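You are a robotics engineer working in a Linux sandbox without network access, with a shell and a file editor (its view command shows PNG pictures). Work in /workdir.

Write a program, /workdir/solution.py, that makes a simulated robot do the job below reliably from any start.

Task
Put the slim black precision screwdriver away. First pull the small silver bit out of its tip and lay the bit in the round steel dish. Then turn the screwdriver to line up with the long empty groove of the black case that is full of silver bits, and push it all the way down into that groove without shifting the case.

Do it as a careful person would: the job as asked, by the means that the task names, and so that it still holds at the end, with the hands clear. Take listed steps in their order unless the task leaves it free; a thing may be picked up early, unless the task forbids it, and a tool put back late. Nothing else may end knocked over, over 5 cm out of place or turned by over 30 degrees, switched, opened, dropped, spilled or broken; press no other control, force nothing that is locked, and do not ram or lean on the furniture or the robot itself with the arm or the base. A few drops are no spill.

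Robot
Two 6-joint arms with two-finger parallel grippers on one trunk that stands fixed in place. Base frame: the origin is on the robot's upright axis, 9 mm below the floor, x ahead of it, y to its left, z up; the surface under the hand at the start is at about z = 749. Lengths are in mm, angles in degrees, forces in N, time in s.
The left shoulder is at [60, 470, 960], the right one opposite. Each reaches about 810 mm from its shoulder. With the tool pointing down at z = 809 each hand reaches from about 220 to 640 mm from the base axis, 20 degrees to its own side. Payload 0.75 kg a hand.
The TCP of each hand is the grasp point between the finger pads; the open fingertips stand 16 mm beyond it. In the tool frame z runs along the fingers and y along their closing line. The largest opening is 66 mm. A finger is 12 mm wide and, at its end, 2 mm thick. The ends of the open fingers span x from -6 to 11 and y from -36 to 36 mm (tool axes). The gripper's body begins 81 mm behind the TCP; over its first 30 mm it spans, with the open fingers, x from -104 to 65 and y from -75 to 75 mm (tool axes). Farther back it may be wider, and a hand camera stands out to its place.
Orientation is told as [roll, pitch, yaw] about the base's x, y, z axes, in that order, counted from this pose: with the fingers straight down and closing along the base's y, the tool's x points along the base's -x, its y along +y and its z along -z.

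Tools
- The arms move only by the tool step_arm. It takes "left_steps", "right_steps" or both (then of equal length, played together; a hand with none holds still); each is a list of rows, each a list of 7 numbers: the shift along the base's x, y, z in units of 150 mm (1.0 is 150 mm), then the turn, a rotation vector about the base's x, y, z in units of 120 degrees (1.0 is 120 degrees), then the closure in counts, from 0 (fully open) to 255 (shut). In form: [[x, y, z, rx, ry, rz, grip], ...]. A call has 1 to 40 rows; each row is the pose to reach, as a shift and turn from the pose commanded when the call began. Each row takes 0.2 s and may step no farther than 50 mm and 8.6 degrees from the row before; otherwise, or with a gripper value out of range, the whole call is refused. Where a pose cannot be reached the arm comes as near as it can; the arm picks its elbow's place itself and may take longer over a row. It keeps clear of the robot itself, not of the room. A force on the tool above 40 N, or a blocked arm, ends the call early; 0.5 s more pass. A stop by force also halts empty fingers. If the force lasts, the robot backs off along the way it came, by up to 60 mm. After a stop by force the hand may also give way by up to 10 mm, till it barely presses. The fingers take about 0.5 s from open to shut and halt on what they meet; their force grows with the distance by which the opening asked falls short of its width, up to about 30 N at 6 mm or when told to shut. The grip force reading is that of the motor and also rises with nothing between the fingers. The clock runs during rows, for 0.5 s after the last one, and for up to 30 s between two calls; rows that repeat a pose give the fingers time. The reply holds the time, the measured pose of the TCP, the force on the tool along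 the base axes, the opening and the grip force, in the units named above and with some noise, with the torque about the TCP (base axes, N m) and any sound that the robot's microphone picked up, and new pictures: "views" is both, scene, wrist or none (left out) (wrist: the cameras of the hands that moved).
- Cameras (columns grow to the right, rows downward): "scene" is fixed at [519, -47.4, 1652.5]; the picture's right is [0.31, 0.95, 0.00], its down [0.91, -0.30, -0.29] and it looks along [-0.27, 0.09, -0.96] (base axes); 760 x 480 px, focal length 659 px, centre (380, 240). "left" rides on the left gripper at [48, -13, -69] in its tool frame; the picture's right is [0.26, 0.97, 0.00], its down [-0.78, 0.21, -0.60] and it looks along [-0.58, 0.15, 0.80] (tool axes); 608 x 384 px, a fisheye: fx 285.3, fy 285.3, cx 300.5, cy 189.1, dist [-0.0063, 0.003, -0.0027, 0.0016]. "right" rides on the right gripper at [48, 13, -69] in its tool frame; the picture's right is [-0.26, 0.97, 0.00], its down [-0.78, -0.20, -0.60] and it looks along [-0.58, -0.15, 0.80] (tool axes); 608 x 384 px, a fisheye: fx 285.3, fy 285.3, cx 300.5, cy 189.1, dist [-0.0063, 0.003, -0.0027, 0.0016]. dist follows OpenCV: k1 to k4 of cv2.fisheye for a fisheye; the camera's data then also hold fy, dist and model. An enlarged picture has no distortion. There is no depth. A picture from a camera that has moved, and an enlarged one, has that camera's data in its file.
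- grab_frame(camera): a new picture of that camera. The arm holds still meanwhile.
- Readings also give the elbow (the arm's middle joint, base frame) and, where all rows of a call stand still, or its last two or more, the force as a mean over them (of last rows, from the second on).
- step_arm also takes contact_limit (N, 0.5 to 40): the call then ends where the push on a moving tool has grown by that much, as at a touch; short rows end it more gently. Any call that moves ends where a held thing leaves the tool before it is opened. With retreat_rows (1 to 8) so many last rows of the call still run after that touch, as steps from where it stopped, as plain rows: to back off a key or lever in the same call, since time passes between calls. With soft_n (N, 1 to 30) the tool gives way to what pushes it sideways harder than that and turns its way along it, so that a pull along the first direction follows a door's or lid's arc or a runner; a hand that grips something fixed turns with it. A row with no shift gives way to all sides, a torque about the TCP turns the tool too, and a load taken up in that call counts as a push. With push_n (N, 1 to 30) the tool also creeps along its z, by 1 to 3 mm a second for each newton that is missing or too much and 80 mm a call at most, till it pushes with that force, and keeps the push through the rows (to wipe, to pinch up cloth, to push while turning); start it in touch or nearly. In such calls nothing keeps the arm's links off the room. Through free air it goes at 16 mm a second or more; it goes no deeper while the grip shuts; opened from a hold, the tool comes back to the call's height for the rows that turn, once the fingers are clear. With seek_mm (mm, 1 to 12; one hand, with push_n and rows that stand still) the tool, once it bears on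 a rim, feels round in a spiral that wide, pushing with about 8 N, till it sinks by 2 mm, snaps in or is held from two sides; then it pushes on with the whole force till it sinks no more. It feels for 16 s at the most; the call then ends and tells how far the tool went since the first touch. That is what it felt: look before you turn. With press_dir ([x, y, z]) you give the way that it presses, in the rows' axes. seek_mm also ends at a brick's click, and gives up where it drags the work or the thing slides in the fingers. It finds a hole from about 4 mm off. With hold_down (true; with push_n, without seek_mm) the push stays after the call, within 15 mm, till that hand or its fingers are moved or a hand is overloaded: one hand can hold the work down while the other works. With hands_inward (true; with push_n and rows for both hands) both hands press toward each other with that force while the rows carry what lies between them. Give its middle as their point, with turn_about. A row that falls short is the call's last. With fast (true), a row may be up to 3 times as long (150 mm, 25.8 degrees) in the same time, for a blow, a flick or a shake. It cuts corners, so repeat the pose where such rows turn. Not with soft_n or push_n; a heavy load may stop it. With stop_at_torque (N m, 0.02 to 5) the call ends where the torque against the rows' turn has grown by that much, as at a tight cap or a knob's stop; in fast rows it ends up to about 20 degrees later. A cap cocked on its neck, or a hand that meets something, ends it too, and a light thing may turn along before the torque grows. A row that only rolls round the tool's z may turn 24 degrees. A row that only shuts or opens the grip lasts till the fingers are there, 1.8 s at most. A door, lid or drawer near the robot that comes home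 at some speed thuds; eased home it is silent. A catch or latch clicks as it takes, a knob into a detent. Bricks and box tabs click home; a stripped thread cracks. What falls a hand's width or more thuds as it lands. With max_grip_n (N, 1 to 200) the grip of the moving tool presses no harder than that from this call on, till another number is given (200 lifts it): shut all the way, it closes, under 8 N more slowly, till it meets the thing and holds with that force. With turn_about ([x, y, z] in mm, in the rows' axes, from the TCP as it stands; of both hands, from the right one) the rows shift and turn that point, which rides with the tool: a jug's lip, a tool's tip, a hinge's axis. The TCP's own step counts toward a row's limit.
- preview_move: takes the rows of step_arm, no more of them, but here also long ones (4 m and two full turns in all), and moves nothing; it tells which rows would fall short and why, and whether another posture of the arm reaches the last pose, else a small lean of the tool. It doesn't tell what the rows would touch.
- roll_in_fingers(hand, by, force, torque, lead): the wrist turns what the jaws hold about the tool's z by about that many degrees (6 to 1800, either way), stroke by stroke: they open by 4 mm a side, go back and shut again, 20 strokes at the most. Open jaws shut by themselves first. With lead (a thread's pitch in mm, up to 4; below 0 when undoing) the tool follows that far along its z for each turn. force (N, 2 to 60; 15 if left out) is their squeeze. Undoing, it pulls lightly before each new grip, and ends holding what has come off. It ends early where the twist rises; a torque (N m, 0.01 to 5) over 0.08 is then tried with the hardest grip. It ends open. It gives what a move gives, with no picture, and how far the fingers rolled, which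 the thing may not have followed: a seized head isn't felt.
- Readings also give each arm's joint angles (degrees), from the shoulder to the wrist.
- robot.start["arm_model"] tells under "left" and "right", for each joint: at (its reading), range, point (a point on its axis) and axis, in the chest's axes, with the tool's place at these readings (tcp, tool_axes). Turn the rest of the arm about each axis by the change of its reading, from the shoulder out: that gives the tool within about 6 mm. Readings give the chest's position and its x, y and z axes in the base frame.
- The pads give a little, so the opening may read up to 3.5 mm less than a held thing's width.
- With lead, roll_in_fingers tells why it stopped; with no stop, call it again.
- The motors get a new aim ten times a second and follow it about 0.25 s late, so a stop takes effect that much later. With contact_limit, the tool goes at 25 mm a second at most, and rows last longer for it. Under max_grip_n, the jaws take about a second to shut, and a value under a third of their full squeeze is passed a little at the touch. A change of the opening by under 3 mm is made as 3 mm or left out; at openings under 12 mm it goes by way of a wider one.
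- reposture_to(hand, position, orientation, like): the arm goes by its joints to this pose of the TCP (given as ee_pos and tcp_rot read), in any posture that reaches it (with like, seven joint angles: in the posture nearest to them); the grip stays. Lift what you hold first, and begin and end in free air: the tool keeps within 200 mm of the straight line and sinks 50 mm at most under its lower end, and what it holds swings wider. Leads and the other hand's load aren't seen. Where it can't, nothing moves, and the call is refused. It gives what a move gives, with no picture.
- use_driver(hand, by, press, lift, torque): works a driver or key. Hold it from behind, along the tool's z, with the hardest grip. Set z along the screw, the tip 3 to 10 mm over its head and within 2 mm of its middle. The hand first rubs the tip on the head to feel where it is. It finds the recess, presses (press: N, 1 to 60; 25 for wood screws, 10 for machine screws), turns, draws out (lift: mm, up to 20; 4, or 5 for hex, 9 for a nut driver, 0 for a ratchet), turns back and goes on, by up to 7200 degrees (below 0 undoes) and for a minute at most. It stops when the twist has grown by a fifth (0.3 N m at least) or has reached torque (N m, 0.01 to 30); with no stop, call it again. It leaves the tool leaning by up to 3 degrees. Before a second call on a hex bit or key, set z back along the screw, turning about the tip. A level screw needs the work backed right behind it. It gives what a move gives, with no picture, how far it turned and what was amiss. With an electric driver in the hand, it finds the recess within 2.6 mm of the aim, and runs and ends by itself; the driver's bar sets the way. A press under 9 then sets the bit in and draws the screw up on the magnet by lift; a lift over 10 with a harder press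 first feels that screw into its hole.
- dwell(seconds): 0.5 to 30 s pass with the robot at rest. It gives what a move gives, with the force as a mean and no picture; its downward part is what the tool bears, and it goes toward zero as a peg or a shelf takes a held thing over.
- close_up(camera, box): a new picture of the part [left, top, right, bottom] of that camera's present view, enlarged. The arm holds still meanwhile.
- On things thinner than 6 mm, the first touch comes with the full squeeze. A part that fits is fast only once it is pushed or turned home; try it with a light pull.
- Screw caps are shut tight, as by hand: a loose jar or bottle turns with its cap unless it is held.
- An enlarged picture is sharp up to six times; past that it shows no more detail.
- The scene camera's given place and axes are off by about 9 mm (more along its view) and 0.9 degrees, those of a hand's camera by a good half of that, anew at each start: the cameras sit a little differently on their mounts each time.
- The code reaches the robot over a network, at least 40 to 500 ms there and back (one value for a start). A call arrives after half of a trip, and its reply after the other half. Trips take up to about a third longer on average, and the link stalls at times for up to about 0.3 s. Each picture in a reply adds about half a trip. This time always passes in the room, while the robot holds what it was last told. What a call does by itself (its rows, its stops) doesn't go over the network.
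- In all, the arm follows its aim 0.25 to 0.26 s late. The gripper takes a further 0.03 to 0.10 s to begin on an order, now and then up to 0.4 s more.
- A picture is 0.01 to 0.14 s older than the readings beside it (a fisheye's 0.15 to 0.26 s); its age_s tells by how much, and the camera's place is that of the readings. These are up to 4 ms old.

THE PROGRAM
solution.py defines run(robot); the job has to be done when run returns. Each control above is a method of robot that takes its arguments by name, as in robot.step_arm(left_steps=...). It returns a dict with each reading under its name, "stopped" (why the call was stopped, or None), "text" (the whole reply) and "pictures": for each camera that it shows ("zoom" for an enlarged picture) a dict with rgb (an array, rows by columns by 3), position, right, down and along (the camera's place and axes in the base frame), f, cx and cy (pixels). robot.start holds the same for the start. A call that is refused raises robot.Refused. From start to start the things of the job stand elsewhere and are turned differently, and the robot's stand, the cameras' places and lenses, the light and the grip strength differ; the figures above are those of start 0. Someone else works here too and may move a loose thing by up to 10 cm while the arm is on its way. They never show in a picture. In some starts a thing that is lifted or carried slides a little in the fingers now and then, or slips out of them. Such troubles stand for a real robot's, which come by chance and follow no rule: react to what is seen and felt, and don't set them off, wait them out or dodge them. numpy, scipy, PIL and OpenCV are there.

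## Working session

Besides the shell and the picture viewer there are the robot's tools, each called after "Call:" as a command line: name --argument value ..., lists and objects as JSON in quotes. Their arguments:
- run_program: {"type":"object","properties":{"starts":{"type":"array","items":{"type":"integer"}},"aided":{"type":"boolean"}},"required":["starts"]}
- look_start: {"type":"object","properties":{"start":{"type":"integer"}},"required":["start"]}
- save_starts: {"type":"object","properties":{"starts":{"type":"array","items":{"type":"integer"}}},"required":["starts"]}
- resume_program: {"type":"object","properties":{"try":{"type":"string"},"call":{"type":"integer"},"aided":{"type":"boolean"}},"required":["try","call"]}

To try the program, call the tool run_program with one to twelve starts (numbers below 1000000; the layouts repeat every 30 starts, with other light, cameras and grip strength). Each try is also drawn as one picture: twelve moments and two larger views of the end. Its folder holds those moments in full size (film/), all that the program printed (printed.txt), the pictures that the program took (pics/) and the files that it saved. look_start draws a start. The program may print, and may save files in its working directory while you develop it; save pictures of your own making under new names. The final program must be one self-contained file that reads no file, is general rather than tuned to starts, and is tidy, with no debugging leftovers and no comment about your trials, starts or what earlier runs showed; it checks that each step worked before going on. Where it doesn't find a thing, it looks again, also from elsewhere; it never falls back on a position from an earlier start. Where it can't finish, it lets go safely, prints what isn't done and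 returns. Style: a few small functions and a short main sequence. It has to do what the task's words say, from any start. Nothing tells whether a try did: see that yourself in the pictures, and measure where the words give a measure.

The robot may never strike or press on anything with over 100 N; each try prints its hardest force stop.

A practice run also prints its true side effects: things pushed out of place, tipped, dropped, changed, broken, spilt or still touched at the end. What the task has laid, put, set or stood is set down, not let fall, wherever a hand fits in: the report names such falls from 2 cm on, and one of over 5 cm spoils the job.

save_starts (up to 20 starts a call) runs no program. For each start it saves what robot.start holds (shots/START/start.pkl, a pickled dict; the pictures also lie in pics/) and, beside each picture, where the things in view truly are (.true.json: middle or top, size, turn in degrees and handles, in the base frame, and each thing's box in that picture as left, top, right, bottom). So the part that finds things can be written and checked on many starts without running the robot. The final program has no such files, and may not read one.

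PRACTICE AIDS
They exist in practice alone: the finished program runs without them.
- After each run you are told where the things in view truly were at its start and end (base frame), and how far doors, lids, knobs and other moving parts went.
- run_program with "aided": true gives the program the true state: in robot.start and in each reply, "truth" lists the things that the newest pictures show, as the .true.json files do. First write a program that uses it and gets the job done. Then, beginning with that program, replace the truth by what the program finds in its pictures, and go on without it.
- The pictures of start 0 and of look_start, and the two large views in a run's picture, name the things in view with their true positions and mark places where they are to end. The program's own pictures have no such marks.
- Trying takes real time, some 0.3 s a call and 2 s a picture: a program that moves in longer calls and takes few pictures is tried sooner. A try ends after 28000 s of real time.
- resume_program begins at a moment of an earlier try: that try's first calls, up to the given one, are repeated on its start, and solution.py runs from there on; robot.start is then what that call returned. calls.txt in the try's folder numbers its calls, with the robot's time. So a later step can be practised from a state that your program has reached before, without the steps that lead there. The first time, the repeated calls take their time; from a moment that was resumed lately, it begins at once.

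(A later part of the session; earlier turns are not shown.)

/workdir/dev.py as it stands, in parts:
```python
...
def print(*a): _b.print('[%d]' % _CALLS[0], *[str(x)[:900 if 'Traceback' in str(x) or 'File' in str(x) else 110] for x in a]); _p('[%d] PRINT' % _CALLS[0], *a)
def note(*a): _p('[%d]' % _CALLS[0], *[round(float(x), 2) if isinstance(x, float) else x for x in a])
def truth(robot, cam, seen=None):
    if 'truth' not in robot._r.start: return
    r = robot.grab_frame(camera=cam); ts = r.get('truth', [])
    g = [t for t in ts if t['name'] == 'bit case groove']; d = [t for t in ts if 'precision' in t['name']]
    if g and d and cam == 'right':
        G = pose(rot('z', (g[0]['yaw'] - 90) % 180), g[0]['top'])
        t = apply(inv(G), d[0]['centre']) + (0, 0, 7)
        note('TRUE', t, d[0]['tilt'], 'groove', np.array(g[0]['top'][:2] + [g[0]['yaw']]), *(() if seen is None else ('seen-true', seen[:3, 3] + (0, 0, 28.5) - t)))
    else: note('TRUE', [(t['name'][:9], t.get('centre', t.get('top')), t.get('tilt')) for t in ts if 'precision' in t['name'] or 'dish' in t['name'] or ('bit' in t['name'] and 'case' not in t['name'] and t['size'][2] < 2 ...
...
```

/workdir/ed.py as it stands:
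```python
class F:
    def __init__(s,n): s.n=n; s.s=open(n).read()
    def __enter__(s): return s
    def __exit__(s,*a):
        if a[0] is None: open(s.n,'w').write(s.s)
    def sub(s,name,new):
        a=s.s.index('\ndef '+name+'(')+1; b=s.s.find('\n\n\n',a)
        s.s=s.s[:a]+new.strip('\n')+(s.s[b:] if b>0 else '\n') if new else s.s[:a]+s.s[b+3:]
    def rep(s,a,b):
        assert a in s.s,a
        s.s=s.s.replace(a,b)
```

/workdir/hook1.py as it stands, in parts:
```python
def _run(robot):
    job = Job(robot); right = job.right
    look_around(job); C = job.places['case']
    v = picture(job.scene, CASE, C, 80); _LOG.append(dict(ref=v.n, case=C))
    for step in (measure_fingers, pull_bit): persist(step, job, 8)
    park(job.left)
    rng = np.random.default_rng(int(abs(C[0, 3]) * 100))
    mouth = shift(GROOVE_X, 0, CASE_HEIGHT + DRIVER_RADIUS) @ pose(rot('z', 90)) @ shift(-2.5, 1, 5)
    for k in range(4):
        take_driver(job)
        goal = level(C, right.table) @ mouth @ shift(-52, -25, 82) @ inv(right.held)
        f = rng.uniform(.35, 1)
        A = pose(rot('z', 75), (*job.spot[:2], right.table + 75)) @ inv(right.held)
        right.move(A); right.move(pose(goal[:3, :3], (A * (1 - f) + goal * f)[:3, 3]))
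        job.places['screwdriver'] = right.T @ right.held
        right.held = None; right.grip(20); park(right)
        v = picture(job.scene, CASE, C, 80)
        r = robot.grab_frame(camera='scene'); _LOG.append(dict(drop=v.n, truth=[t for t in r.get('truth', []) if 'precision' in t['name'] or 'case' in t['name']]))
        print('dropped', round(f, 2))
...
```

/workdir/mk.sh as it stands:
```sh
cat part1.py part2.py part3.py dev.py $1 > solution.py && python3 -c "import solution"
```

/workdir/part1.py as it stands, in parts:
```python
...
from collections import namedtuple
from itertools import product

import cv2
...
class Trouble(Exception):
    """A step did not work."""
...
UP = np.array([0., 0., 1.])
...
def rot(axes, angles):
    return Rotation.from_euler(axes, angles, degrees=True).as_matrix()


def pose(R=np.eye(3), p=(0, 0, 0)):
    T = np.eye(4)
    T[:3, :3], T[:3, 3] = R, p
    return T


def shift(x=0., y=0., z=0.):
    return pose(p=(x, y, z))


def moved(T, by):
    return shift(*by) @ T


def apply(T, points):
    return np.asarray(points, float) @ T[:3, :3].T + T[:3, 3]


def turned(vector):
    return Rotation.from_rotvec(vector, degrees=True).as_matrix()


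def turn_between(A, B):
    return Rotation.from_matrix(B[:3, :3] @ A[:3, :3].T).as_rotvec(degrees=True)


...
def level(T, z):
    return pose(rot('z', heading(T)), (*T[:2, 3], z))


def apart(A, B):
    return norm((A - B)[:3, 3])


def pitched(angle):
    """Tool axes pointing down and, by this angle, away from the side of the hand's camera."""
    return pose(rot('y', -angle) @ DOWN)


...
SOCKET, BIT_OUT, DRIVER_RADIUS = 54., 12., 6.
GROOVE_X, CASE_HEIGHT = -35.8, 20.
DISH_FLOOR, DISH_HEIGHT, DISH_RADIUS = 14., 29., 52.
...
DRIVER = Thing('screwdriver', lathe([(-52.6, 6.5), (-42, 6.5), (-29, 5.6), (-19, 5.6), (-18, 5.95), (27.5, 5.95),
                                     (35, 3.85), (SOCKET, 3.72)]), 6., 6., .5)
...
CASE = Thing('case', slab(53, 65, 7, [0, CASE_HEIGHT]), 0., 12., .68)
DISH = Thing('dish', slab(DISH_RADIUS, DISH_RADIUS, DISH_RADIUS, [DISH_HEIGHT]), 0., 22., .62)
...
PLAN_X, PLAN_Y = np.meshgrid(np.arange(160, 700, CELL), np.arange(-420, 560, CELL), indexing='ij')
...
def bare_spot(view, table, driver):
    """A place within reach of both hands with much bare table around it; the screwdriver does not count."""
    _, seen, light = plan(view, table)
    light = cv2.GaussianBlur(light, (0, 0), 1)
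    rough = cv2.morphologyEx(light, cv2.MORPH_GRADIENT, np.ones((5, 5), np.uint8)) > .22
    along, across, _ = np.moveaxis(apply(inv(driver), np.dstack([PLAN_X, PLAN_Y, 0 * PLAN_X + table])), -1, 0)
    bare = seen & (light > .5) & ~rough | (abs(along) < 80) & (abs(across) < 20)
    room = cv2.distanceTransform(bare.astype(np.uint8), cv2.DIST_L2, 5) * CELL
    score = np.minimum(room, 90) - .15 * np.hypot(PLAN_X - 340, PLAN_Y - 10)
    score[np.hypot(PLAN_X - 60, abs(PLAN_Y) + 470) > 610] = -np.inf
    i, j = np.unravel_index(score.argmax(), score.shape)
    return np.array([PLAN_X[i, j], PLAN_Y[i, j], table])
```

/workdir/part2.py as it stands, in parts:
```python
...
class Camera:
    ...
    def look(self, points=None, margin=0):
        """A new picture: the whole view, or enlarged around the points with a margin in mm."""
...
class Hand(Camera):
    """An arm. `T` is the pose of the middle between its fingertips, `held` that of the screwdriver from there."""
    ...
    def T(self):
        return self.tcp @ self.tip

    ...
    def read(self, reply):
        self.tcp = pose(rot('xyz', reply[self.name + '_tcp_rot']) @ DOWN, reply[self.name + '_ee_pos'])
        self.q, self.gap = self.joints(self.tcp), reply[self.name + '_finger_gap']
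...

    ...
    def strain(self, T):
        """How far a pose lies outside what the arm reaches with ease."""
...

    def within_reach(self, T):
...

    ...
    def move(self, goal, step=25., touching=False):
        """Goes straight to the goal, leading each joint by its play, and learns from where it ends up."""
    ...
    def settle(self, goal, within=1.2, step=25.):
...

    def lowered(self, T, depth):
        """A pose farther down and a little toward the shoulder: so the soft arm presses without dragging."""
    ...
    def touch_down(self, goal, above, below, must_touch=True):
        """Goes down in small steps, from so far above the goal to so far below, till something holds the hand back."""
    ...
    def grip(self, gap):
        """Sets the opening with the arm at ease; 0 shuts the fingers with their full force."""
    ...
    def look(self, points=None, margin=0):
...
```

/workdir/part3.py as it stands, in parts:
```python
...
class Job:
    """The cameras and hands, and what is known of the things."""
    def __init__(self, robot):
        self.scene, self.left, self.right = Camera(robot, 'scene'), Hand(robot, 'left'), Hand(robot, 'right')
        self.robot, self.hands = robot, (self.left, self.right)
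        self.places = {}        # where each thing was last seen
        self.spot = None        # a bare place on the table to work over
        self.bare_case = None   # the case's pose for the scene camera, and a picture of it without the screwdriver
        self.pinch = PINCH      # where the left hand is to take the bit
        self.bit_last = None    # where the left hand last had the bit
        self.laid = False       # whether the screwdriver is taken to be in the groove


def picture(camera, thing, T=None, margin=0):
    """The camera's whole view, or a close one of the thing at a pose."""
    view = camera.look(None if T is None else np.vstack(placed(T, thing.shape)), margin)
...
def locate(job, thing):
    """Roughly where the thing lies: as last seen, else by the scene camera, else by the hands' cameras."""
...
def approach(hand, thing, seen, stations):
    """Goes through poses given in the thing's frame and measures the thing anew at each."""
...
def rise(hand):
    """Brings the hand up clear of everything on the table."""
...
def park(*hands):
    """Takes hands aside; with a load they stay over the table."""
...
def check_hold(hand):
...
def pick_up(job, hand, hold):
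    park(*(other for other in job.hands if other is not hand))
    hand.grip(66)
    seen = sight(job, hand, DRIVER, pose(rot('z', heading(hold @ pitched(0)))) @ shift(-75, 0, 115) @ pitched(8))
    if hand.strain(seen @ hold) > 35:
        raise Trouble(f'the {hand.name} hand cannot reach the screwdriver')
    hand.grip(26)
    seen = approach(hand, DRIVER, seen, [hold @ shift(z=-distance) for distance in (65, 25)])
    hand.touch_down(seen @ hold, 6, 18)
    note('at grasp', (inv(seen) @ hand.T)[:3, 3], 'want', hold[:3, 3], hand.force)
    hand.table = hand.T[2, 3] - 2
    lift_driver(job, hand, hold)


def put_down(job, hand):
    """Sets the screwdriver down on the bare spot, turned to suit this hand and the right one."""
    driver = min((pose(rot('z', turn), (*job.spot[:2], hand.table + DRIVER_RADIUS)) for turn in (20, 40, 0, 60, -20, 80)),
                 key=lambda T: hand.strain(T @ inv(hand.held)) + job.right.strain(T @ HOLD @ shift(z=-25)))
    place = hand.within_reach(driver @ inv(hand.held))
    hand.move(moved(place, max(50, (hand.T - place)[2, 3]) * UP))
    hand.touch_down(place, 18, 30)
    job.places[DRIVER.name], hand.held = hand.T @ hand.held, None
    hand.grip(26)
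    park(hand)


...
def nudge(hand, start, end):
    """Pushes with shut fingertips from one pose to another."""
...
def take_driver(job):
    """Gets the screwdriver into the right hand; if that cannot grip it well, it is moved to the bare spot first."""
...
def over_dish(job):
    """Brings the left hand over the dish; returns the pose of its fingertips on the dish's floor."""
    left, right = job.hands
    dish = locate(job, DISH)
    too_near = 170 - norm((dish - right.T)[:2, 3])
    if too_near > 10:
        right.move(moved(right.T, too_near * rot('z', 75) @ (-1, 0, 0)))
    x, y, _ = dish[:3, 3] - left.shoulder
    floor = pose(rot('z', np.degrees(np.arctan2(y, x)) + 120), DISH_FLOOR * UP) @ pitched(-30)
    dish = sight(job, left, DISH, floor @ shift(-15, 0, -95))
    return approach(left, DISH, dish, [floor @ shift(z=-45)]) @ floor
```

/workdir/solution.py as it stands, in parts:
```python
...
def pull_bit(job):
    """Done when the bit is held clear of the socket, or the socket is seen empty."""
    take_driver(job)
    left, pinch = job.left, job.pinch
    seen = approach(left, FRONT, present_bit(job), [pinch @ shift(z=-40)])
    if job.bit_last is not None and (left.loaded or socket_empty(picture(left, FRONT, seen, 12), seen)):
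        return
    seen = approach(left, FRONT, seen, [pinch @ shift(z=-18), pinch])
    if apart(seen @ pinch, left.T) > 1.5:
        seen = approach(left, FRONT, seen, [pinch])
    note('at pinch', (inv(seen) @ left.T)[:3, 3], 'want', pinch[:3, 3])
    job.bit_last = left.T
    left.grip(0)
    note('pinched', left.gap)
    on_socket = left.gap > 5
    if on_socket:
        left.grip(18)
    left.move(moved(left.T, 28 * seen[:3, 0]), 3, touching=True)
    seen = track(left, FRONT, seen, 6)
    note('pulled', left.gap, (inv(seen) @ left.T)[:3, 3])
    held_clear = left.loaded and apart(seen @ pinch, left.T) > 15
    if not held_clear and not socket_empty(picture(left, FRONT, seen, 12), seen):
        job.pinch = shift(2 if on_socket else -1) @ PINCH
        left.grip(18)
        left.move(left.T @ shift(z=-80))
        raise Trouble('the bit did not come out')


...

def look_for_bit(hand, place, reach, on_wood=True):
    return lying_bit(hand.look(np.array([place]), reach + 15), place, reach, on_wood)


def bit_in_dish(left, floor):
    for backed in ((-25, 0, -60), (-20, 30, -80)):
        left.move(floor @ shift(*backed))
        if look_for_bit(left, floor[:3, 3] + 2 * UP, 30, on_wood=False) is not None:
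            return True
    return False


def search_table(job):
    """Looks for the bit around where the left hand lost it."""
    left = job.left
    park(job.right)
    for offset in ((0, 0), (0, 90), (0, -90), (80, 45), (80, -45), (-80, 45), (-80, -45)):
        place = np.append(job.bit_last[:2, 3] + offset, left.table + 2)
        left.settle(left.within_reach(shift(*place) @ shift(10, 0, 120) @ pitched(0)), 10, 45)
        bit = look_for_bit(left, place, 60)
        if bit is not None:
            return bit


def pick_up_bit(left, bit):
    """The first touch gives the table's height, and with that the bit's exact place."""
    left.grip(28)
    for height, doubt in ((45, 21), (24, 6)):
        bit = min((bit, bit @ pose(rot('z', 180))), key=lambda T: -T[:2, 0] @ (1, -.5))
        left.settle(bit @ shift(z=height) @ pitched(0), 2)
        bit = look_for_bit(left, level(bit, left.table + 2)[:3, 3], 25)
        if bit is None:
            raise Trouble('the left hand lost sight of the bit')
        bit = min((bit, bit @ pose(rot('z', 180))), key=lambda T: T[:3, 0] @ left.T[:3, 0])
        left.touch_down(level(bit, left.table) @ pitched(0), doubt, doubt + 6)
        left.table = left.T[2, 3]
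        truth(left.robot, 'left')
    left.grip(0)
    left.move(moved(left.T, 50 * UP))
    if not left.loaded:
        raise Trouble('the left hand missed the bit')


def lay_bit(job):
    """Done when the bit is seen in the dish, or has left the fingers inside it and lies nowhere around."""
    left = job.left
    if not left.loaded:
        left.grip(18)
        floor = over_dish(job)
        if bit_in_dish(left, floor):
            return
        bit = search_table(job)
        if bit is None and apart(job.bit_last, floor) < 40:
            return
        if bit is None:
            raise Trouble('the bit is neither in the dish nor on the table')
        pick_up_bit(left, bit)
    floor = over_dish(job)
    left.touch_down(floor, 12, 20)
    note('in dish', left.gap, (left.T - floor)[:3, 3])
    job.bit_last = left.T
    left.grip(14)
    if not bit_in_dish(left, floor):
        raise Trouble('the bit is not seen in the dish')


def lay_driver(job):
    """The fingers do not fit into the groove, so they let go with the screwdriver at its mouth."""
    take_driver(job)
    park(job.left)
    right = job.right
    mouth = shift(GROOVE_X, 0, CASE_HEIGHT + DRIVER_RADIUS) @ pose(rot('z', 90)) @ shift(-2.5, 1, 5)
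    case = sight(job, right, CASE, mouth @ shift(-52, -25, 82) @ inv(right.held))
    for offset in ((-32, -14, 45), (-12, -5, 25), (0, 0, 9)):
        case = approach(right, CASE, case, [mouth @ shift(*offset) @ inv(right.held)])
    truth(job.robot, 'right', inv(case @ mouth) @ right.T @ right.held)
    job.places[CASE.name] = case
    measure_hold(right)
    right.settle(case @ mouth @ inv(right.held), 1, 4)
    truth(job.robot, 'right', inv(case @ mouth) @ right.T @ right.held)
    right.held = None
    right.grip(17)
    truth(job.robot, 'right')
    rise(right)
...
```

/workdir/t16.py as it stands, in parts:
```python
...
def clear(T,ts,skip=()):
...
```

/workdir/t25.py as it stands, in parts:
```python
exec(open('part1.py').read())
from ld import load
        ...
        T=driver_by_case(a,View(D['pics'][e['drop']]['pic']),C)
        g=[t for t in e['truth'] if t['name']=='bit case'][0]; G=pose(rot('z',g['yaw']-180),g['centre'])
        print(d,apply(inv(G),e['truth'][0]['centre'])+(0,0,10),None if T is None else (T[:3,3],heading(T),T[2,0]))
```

```bash
cd /workdir && python3 - <<'E'
from ed import F
R=lambda n:open('fn_%s.txt'%n).read()
open('part3.py','a').write('\n\n'+R('look_for_bit')+'\n\n\n'+R('bit_in_dish')+'''


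def search_table(job):
    """Looks for the bit around where the left hand lost it, facing the dish to see under its rim."""
    left, dish = job.left, locate(job, DISH)
    park(job.right)
    for offset in ((0, 0), (0, -70), (70, 0), (-70, 0), (0, 70), (90, -90), (-90, -90), (90, 90), (-90, 90)):
        place = np.append(job.bit_last[:2, 3] + offset, left.table + 2)
        x, y, _ = dish[:3, 3] - place
        facing = pose(rot('z', np.clip(np.degrees(np.arctan2(y, x)), -80, 80)), place)
        left.settle(left.within_reach(facing @ shift(0, 0, 110) @ pitched(0)), 10, 45)
        bit = look_for_bit(left, place, 65)
        if bit is not None:
            return bit


def bit_grasp(job, bit):
    """The fingertips' pose on the table: along the bit, or askew where the dish or the arm demands it."""
    def cost(T):
        at_rim = apply(T, [(-9, 25, -30), (-9, -25, -30), (-9, 0, -30), (11, 25, -30), (11, -25, -30), (22, 0, -30)])
        room = norm((at_rim - locate(job, DISH)[:3, 3])[:, :2], axis=1).min() - DISH_RADIUS
        return job.left.strain(T) + max(8 - room, 0) + 25 * (T[:3, 1] @ bit[:3, 0]) ** 2 + 5 * abs(T[2, 0])

    return min((level(bit, job.left.table) @ pose(rot('z', turn)) @ pitched(pitch)
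                for turn in range(0, 360, 15) for pitch in (0, 15)),
               key=lambda T: cost(T) + norm(turn_between(job.left.T, T)) / 40)


def pick_up_bit(job, bit):
    """A first touch short of the bit gives the table's height, and with that the bit's exact place."""
    left = job.left
    left.grip(24)
    for height, short, doubt in ((45, 20, 18), (24, 0, 6)):
        left.settle(moved(bit_grasp(job, bit), height * UP), 2)
        bit = look_for_bit(left, level(bit, left.table + 2)[:3, 3], 25)
        if bit is None:
            raise Trouble('the left hand lost sight of the bit')
        left.touch_down(bit_grasp(job, bit) @ shift(short), doubt, doubt + 15)
        left.table = left.T[2, 3]
        truth(left.robot, 'left')
    left.grip(0)
    if not left.loaded or left.gap > 5:
        left.grip(24)
        raise Trouble('the left hand missed the bit')
    left.move(moved(left.T, 55 * UP) @ shift(15))


# ---------------------------------------------------------------- the steps

def look_around(job):
    driver, case, _ = (locate(job, thing) for thing in (DRIVER, CASE, DISH))
    job.bare_case = case, picture(job.scene, CASE, case, 110)
    job.spot = bare_spot(job.scene.look(), job.scene.table, driver)


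'''+R('measure_fingers')+'\n\n\n'+R('pull_bit').replace("    job.bit_last = left.T\n","    job.bit_last, left.table = left.T, seen[2, 3] - 75\n")+'''


def lay_bit(job):
    """Done when the bit is seen in the dish, or has left the fingers inside it and lies nowhere around."""
    left = job.left
    if not left.loaded:
        left.grip(18)
        floor = over_dish(job)
        if bit_in_dish(left, floor):
            return
        bit = search_table(job)
        if bit is None and apart(job.bit_last, floor) < 60:
            return
        if bit is None:
            raise Trouble('the bit is neither in the dish nor on the table')
        pick_up_bit(job, bit)
    floor = over_dish(job)
    left.touch_down(floor, 12, 24)
    note('in dish', left.gap, (left.T - floor)[:3, 3])
    job.bit_last = left.T
    left.grip(14)
    if not bit_in_dish(left, floor):
        raise Trouble('the bit is not seen in the dish')


def lay_driver(job):
    """The fingers do not fit into the groove, so they let go with the screwdriver at its mouth."""
    take_driver(job)
    park(job.left)
    right = job.right
    mouth = shift(GROOVE_X, 0, CASE_HEIGHT + DRIVER_RADIUS) @ pose(rot('z', 90)) @ shift(-2.5, 1, 5)
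    case = sight(job, right, CASE, mouth @ shift(-52, -25, 82) @ inv(right.held))
    for offset in ((-32, -14, 45), (-12, -5, 25), (0, 0, 9)):
        case = approach(right, CASE, case, [mouth @ shift(*offset) @ inv(right.held)])
    truth(job.robot, 'right', inv(case @ mouth) @ right.T @ right.held)
    job.places[CASE.name] = case
    check_hold(right)
    right.settle(case @ mouth @ inv(right.held), 1, 4)
    truth(job.robot, 'right', inv(case @ mouth) @ right.T @ right.held)
    right.held, job.laid = None, True
    right.grip(17)
    truth(job.robot, 'right')
    rise(right)


def stow_driver(job):
    """Presses on the screwdriver with both fingertips; their height tells whether it is all the way down."""
    if not job.laid:
        lay_driver(job)
    right = job.right
    right.grip(50)
    push = shift(GROOVE_X, 0, CASE_HEIGHT) @ pitched(0)
    case = sight(job, right, CASE, shift(20, 0, 100) @ push)
    case = approach(right, CASE, case, [shift(z=height) @ push for height in (45, 22)])
    right.touch_down(case @ push, 12, 21)
    touched = right.T
    height = apply(inv(case), touched[:3, 3])[2] - CASE_HEIGHT
    note('felt', (inv(case) @ right.T)[:3, 3], right.force)
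    truth(job.robot, 'right')
    if not -5 < height < 9:
        job.laid = False
        raise Trouble('the screwdriver is not in the groove')
    if height > 3:
        right.move(case @ shift(z=25) @ push)
        for end in (-1, 1):
            nudge(right, *(case @ shift(y=end * along, z=3.5) @ push for along in (85, 56)))
        raise Trouble('an end of the screwdriver lay on the rim')
    for depth in (13, -4):
        right.move(right.lowered(touched, depth), 4, touching=True)
        note('pushed', (inv(case) @ right.T)[:3, 3], right.force)
    truth(job.robot, 'right')


# ---------------------------------------------------------------- the main sequence

def recover(job):
    """After a step went wrong: notes what has left the hands and lifts them clear."""
    reply = job.robot.dwell(seconds=1)
    for hand in job.hands:
        hand.read(reply)
        if hand is job.left and hand.closure == 255 and hand.held is None:
            job.bit_last = hand.T
        if hand.closure == 255 and not hand.loaded:
            hand.held = None
            hand.grip(4)
        with suppress(Trouble):
            rise(hand)


def persist(step, job, tries):
    """Repeats a step till it works; tells whether it did."""
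    for _ in range(tries):
        try:
            step(job)
            return True
        except (Trouble, job.robot.Refused) as trouble:
            print(f'{step.__name__}: {trouble}')
            recover(job)
    return False


def clear_hands(job):
    """Sets down whatever the hands still hold and takes them aside."""
    for hand in reversed(job.hands):
        with suppress(Trouble, job.robot.Refused):
            if hand.held is not None:
                put_down(job, hand)
            elif hand.loaded:
                place = shift(job.spot[0], job.spot[1] + 40, hand.table) @ pitched(0)
                hand.move(moved(place, 70 * UP))
                hand.touch_down(place, 18, 30)
                hand.grip(14)
            park(hand)


def run(robot):
    job = Job(robot)
    steps = [(look_around, 3, 'find the things'), (measure_fingers, 3, 'measure the fingertips'),
             (pull_bit, 12, 'pull the bit out'), (lay_bit, 10, 'lay the bit in the dish'),
             (stow_driver, 14, 'push the screwdriver into the groove')]
    while steps and persist(steps[0][0], job, steps[0][1]):
        note('== done', steps[0][0].__name__)
        steps.pop(0)
    clear_hands(job)
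    if steps:
        print('Not done: ' + '; '.join(words for _, _, words in steps))
''')
with F('part3.py') as f:
    f.rep("""    dish = sight(job, left, DISH, floor @ shift(-15, 0, -95))
    return approach(left, DISH, dish, [floor @ shift(z=-45)]) @ floor""","""    dish = sight(job, left, DISH, floor @ shift(-12, 0, -60))
    dish = approach(left, DISH, dish, [floor @ shift(z=-42)])
    left.table = dish[2, 3]
    return dish @ floor""")
    f.rep("            park(*(other for other in job.hands if other is not hand))\n            put_down","            put_down")
    f.rep("    park(*(other for other in job.hands if other is not hand))\n    hand.grip(66)","    park(job.other(hand))\n    hand.grip(66)")
    f.rep('''turned to suit this hand and the right one."""
''','''turned to suit this hand and the right one."""
    park(job.other(hand))
''')
    f.rep('''is taken to be in the groove
''','''is taken to be in the groove

    def other(self, hand):
        return self.left if hand is self.right else self.right
''')
with F('part1.py') as f:
    f.rep("from itertools import product\n","from contextlib import suppress\nfrom itertools import product\n")
    f.rep("score[np.hypot(PLAN_X - 60, abs(PLAN_Y) + 470) > 610] = -np.inf","score[(np.hypot(PLAN_X - 60, abs(PLAN_Y) + 470) > 610) | (PLAN_X < 300)] = -np.inf")
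s=open('dev.py').read()
s=s.replace("if g and d and cam == 'right':","if g and d and cam != 'left':")
open('dev.py','w').write(s)
s=open('t25.py').read()
s=s.replace("t['name']=='bit case'][0]; G=pose(rot('z',g['yaw']-180),g['centre'])","'groove' in t['name']][0]; G=pose(rot('z',g['yaw']-180),g['top'])@shift(35.8,0,3)")
open('t25.py','w').write(s)
E
python3 t25.py; rm fn_*.txt
cat > hook3.py <<'E'
# forced drops, practice only: DROPS = {'driver': n, 'bit': n}
_move = Hand.move
_state = dict(phase=None, togo=None, rng=None)
def _phase(f, what, lo, hi):
    def g(job):
        if _state['rng'] is None: _state['rng'] = np.random.default_rng(int(abs(job.spot[0] * 7 + job.right.T[0, 3] * 10)) + SEED)
        _state.update(phase=what, togo=None, lo=lo, hi=hi, job=job)
        try: return f(job)
        finally: _state['phase'] = None
    g.__name__ = f.__name__
    return g
_sight = sight
def sight(job, hand, thing, viewpoint):
    what = _state['phase']
    if what and DROPS[what] and hand.loaded and thing is (CASE if what == 'driver' else DISH):
        goal = level(locate(job, thing), hand.table) @ viewpoint
        f = _state['rng'].uniform(_state['lo'], _state['hi']); DROPS[what] -= 1
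        hand.move(pose(turned(f * turn_between(hand.T, goal)) @ hand.T[:3, :3], (hand.T * (1 - f) + goal * f)[:3, 3]))
        hand.grip(hand.gap + 5); hand.grip(0)
        raise Trouble('forced drop %.2f' % f)
    return _sight(job, hand, thing, viewpoint)
lay_bit, lay_driver = _phase(lay_bit, 'bit', .3, .7), _phase(lay_driver, 'driver', .35, 1)
DROPS, SEED = dict(driver=2, bit=1), 0
E
sh mk.sh hook3.py
```

```text
runs/029_start36 [-84.8  32.2   6. ] (array([-84.7,  33.3,   6. ]), np.float64(86.21492806846764), np.float64(0.0))
runs/029_start36 [-244.3  140.1    6. ] None
runs/029_start42 [-88.2  57.    6. ] (array([-92. ,  56.8,   6. ]), np.float64(89.03754264145547), np.float64(0.0))
runs/029_start51 [-36.3 -13.9  19. ] (array([-35.9, -12. ,  19.1]), np.float64(90.98803225710492), np.float64(-0.13864784453440618))
```

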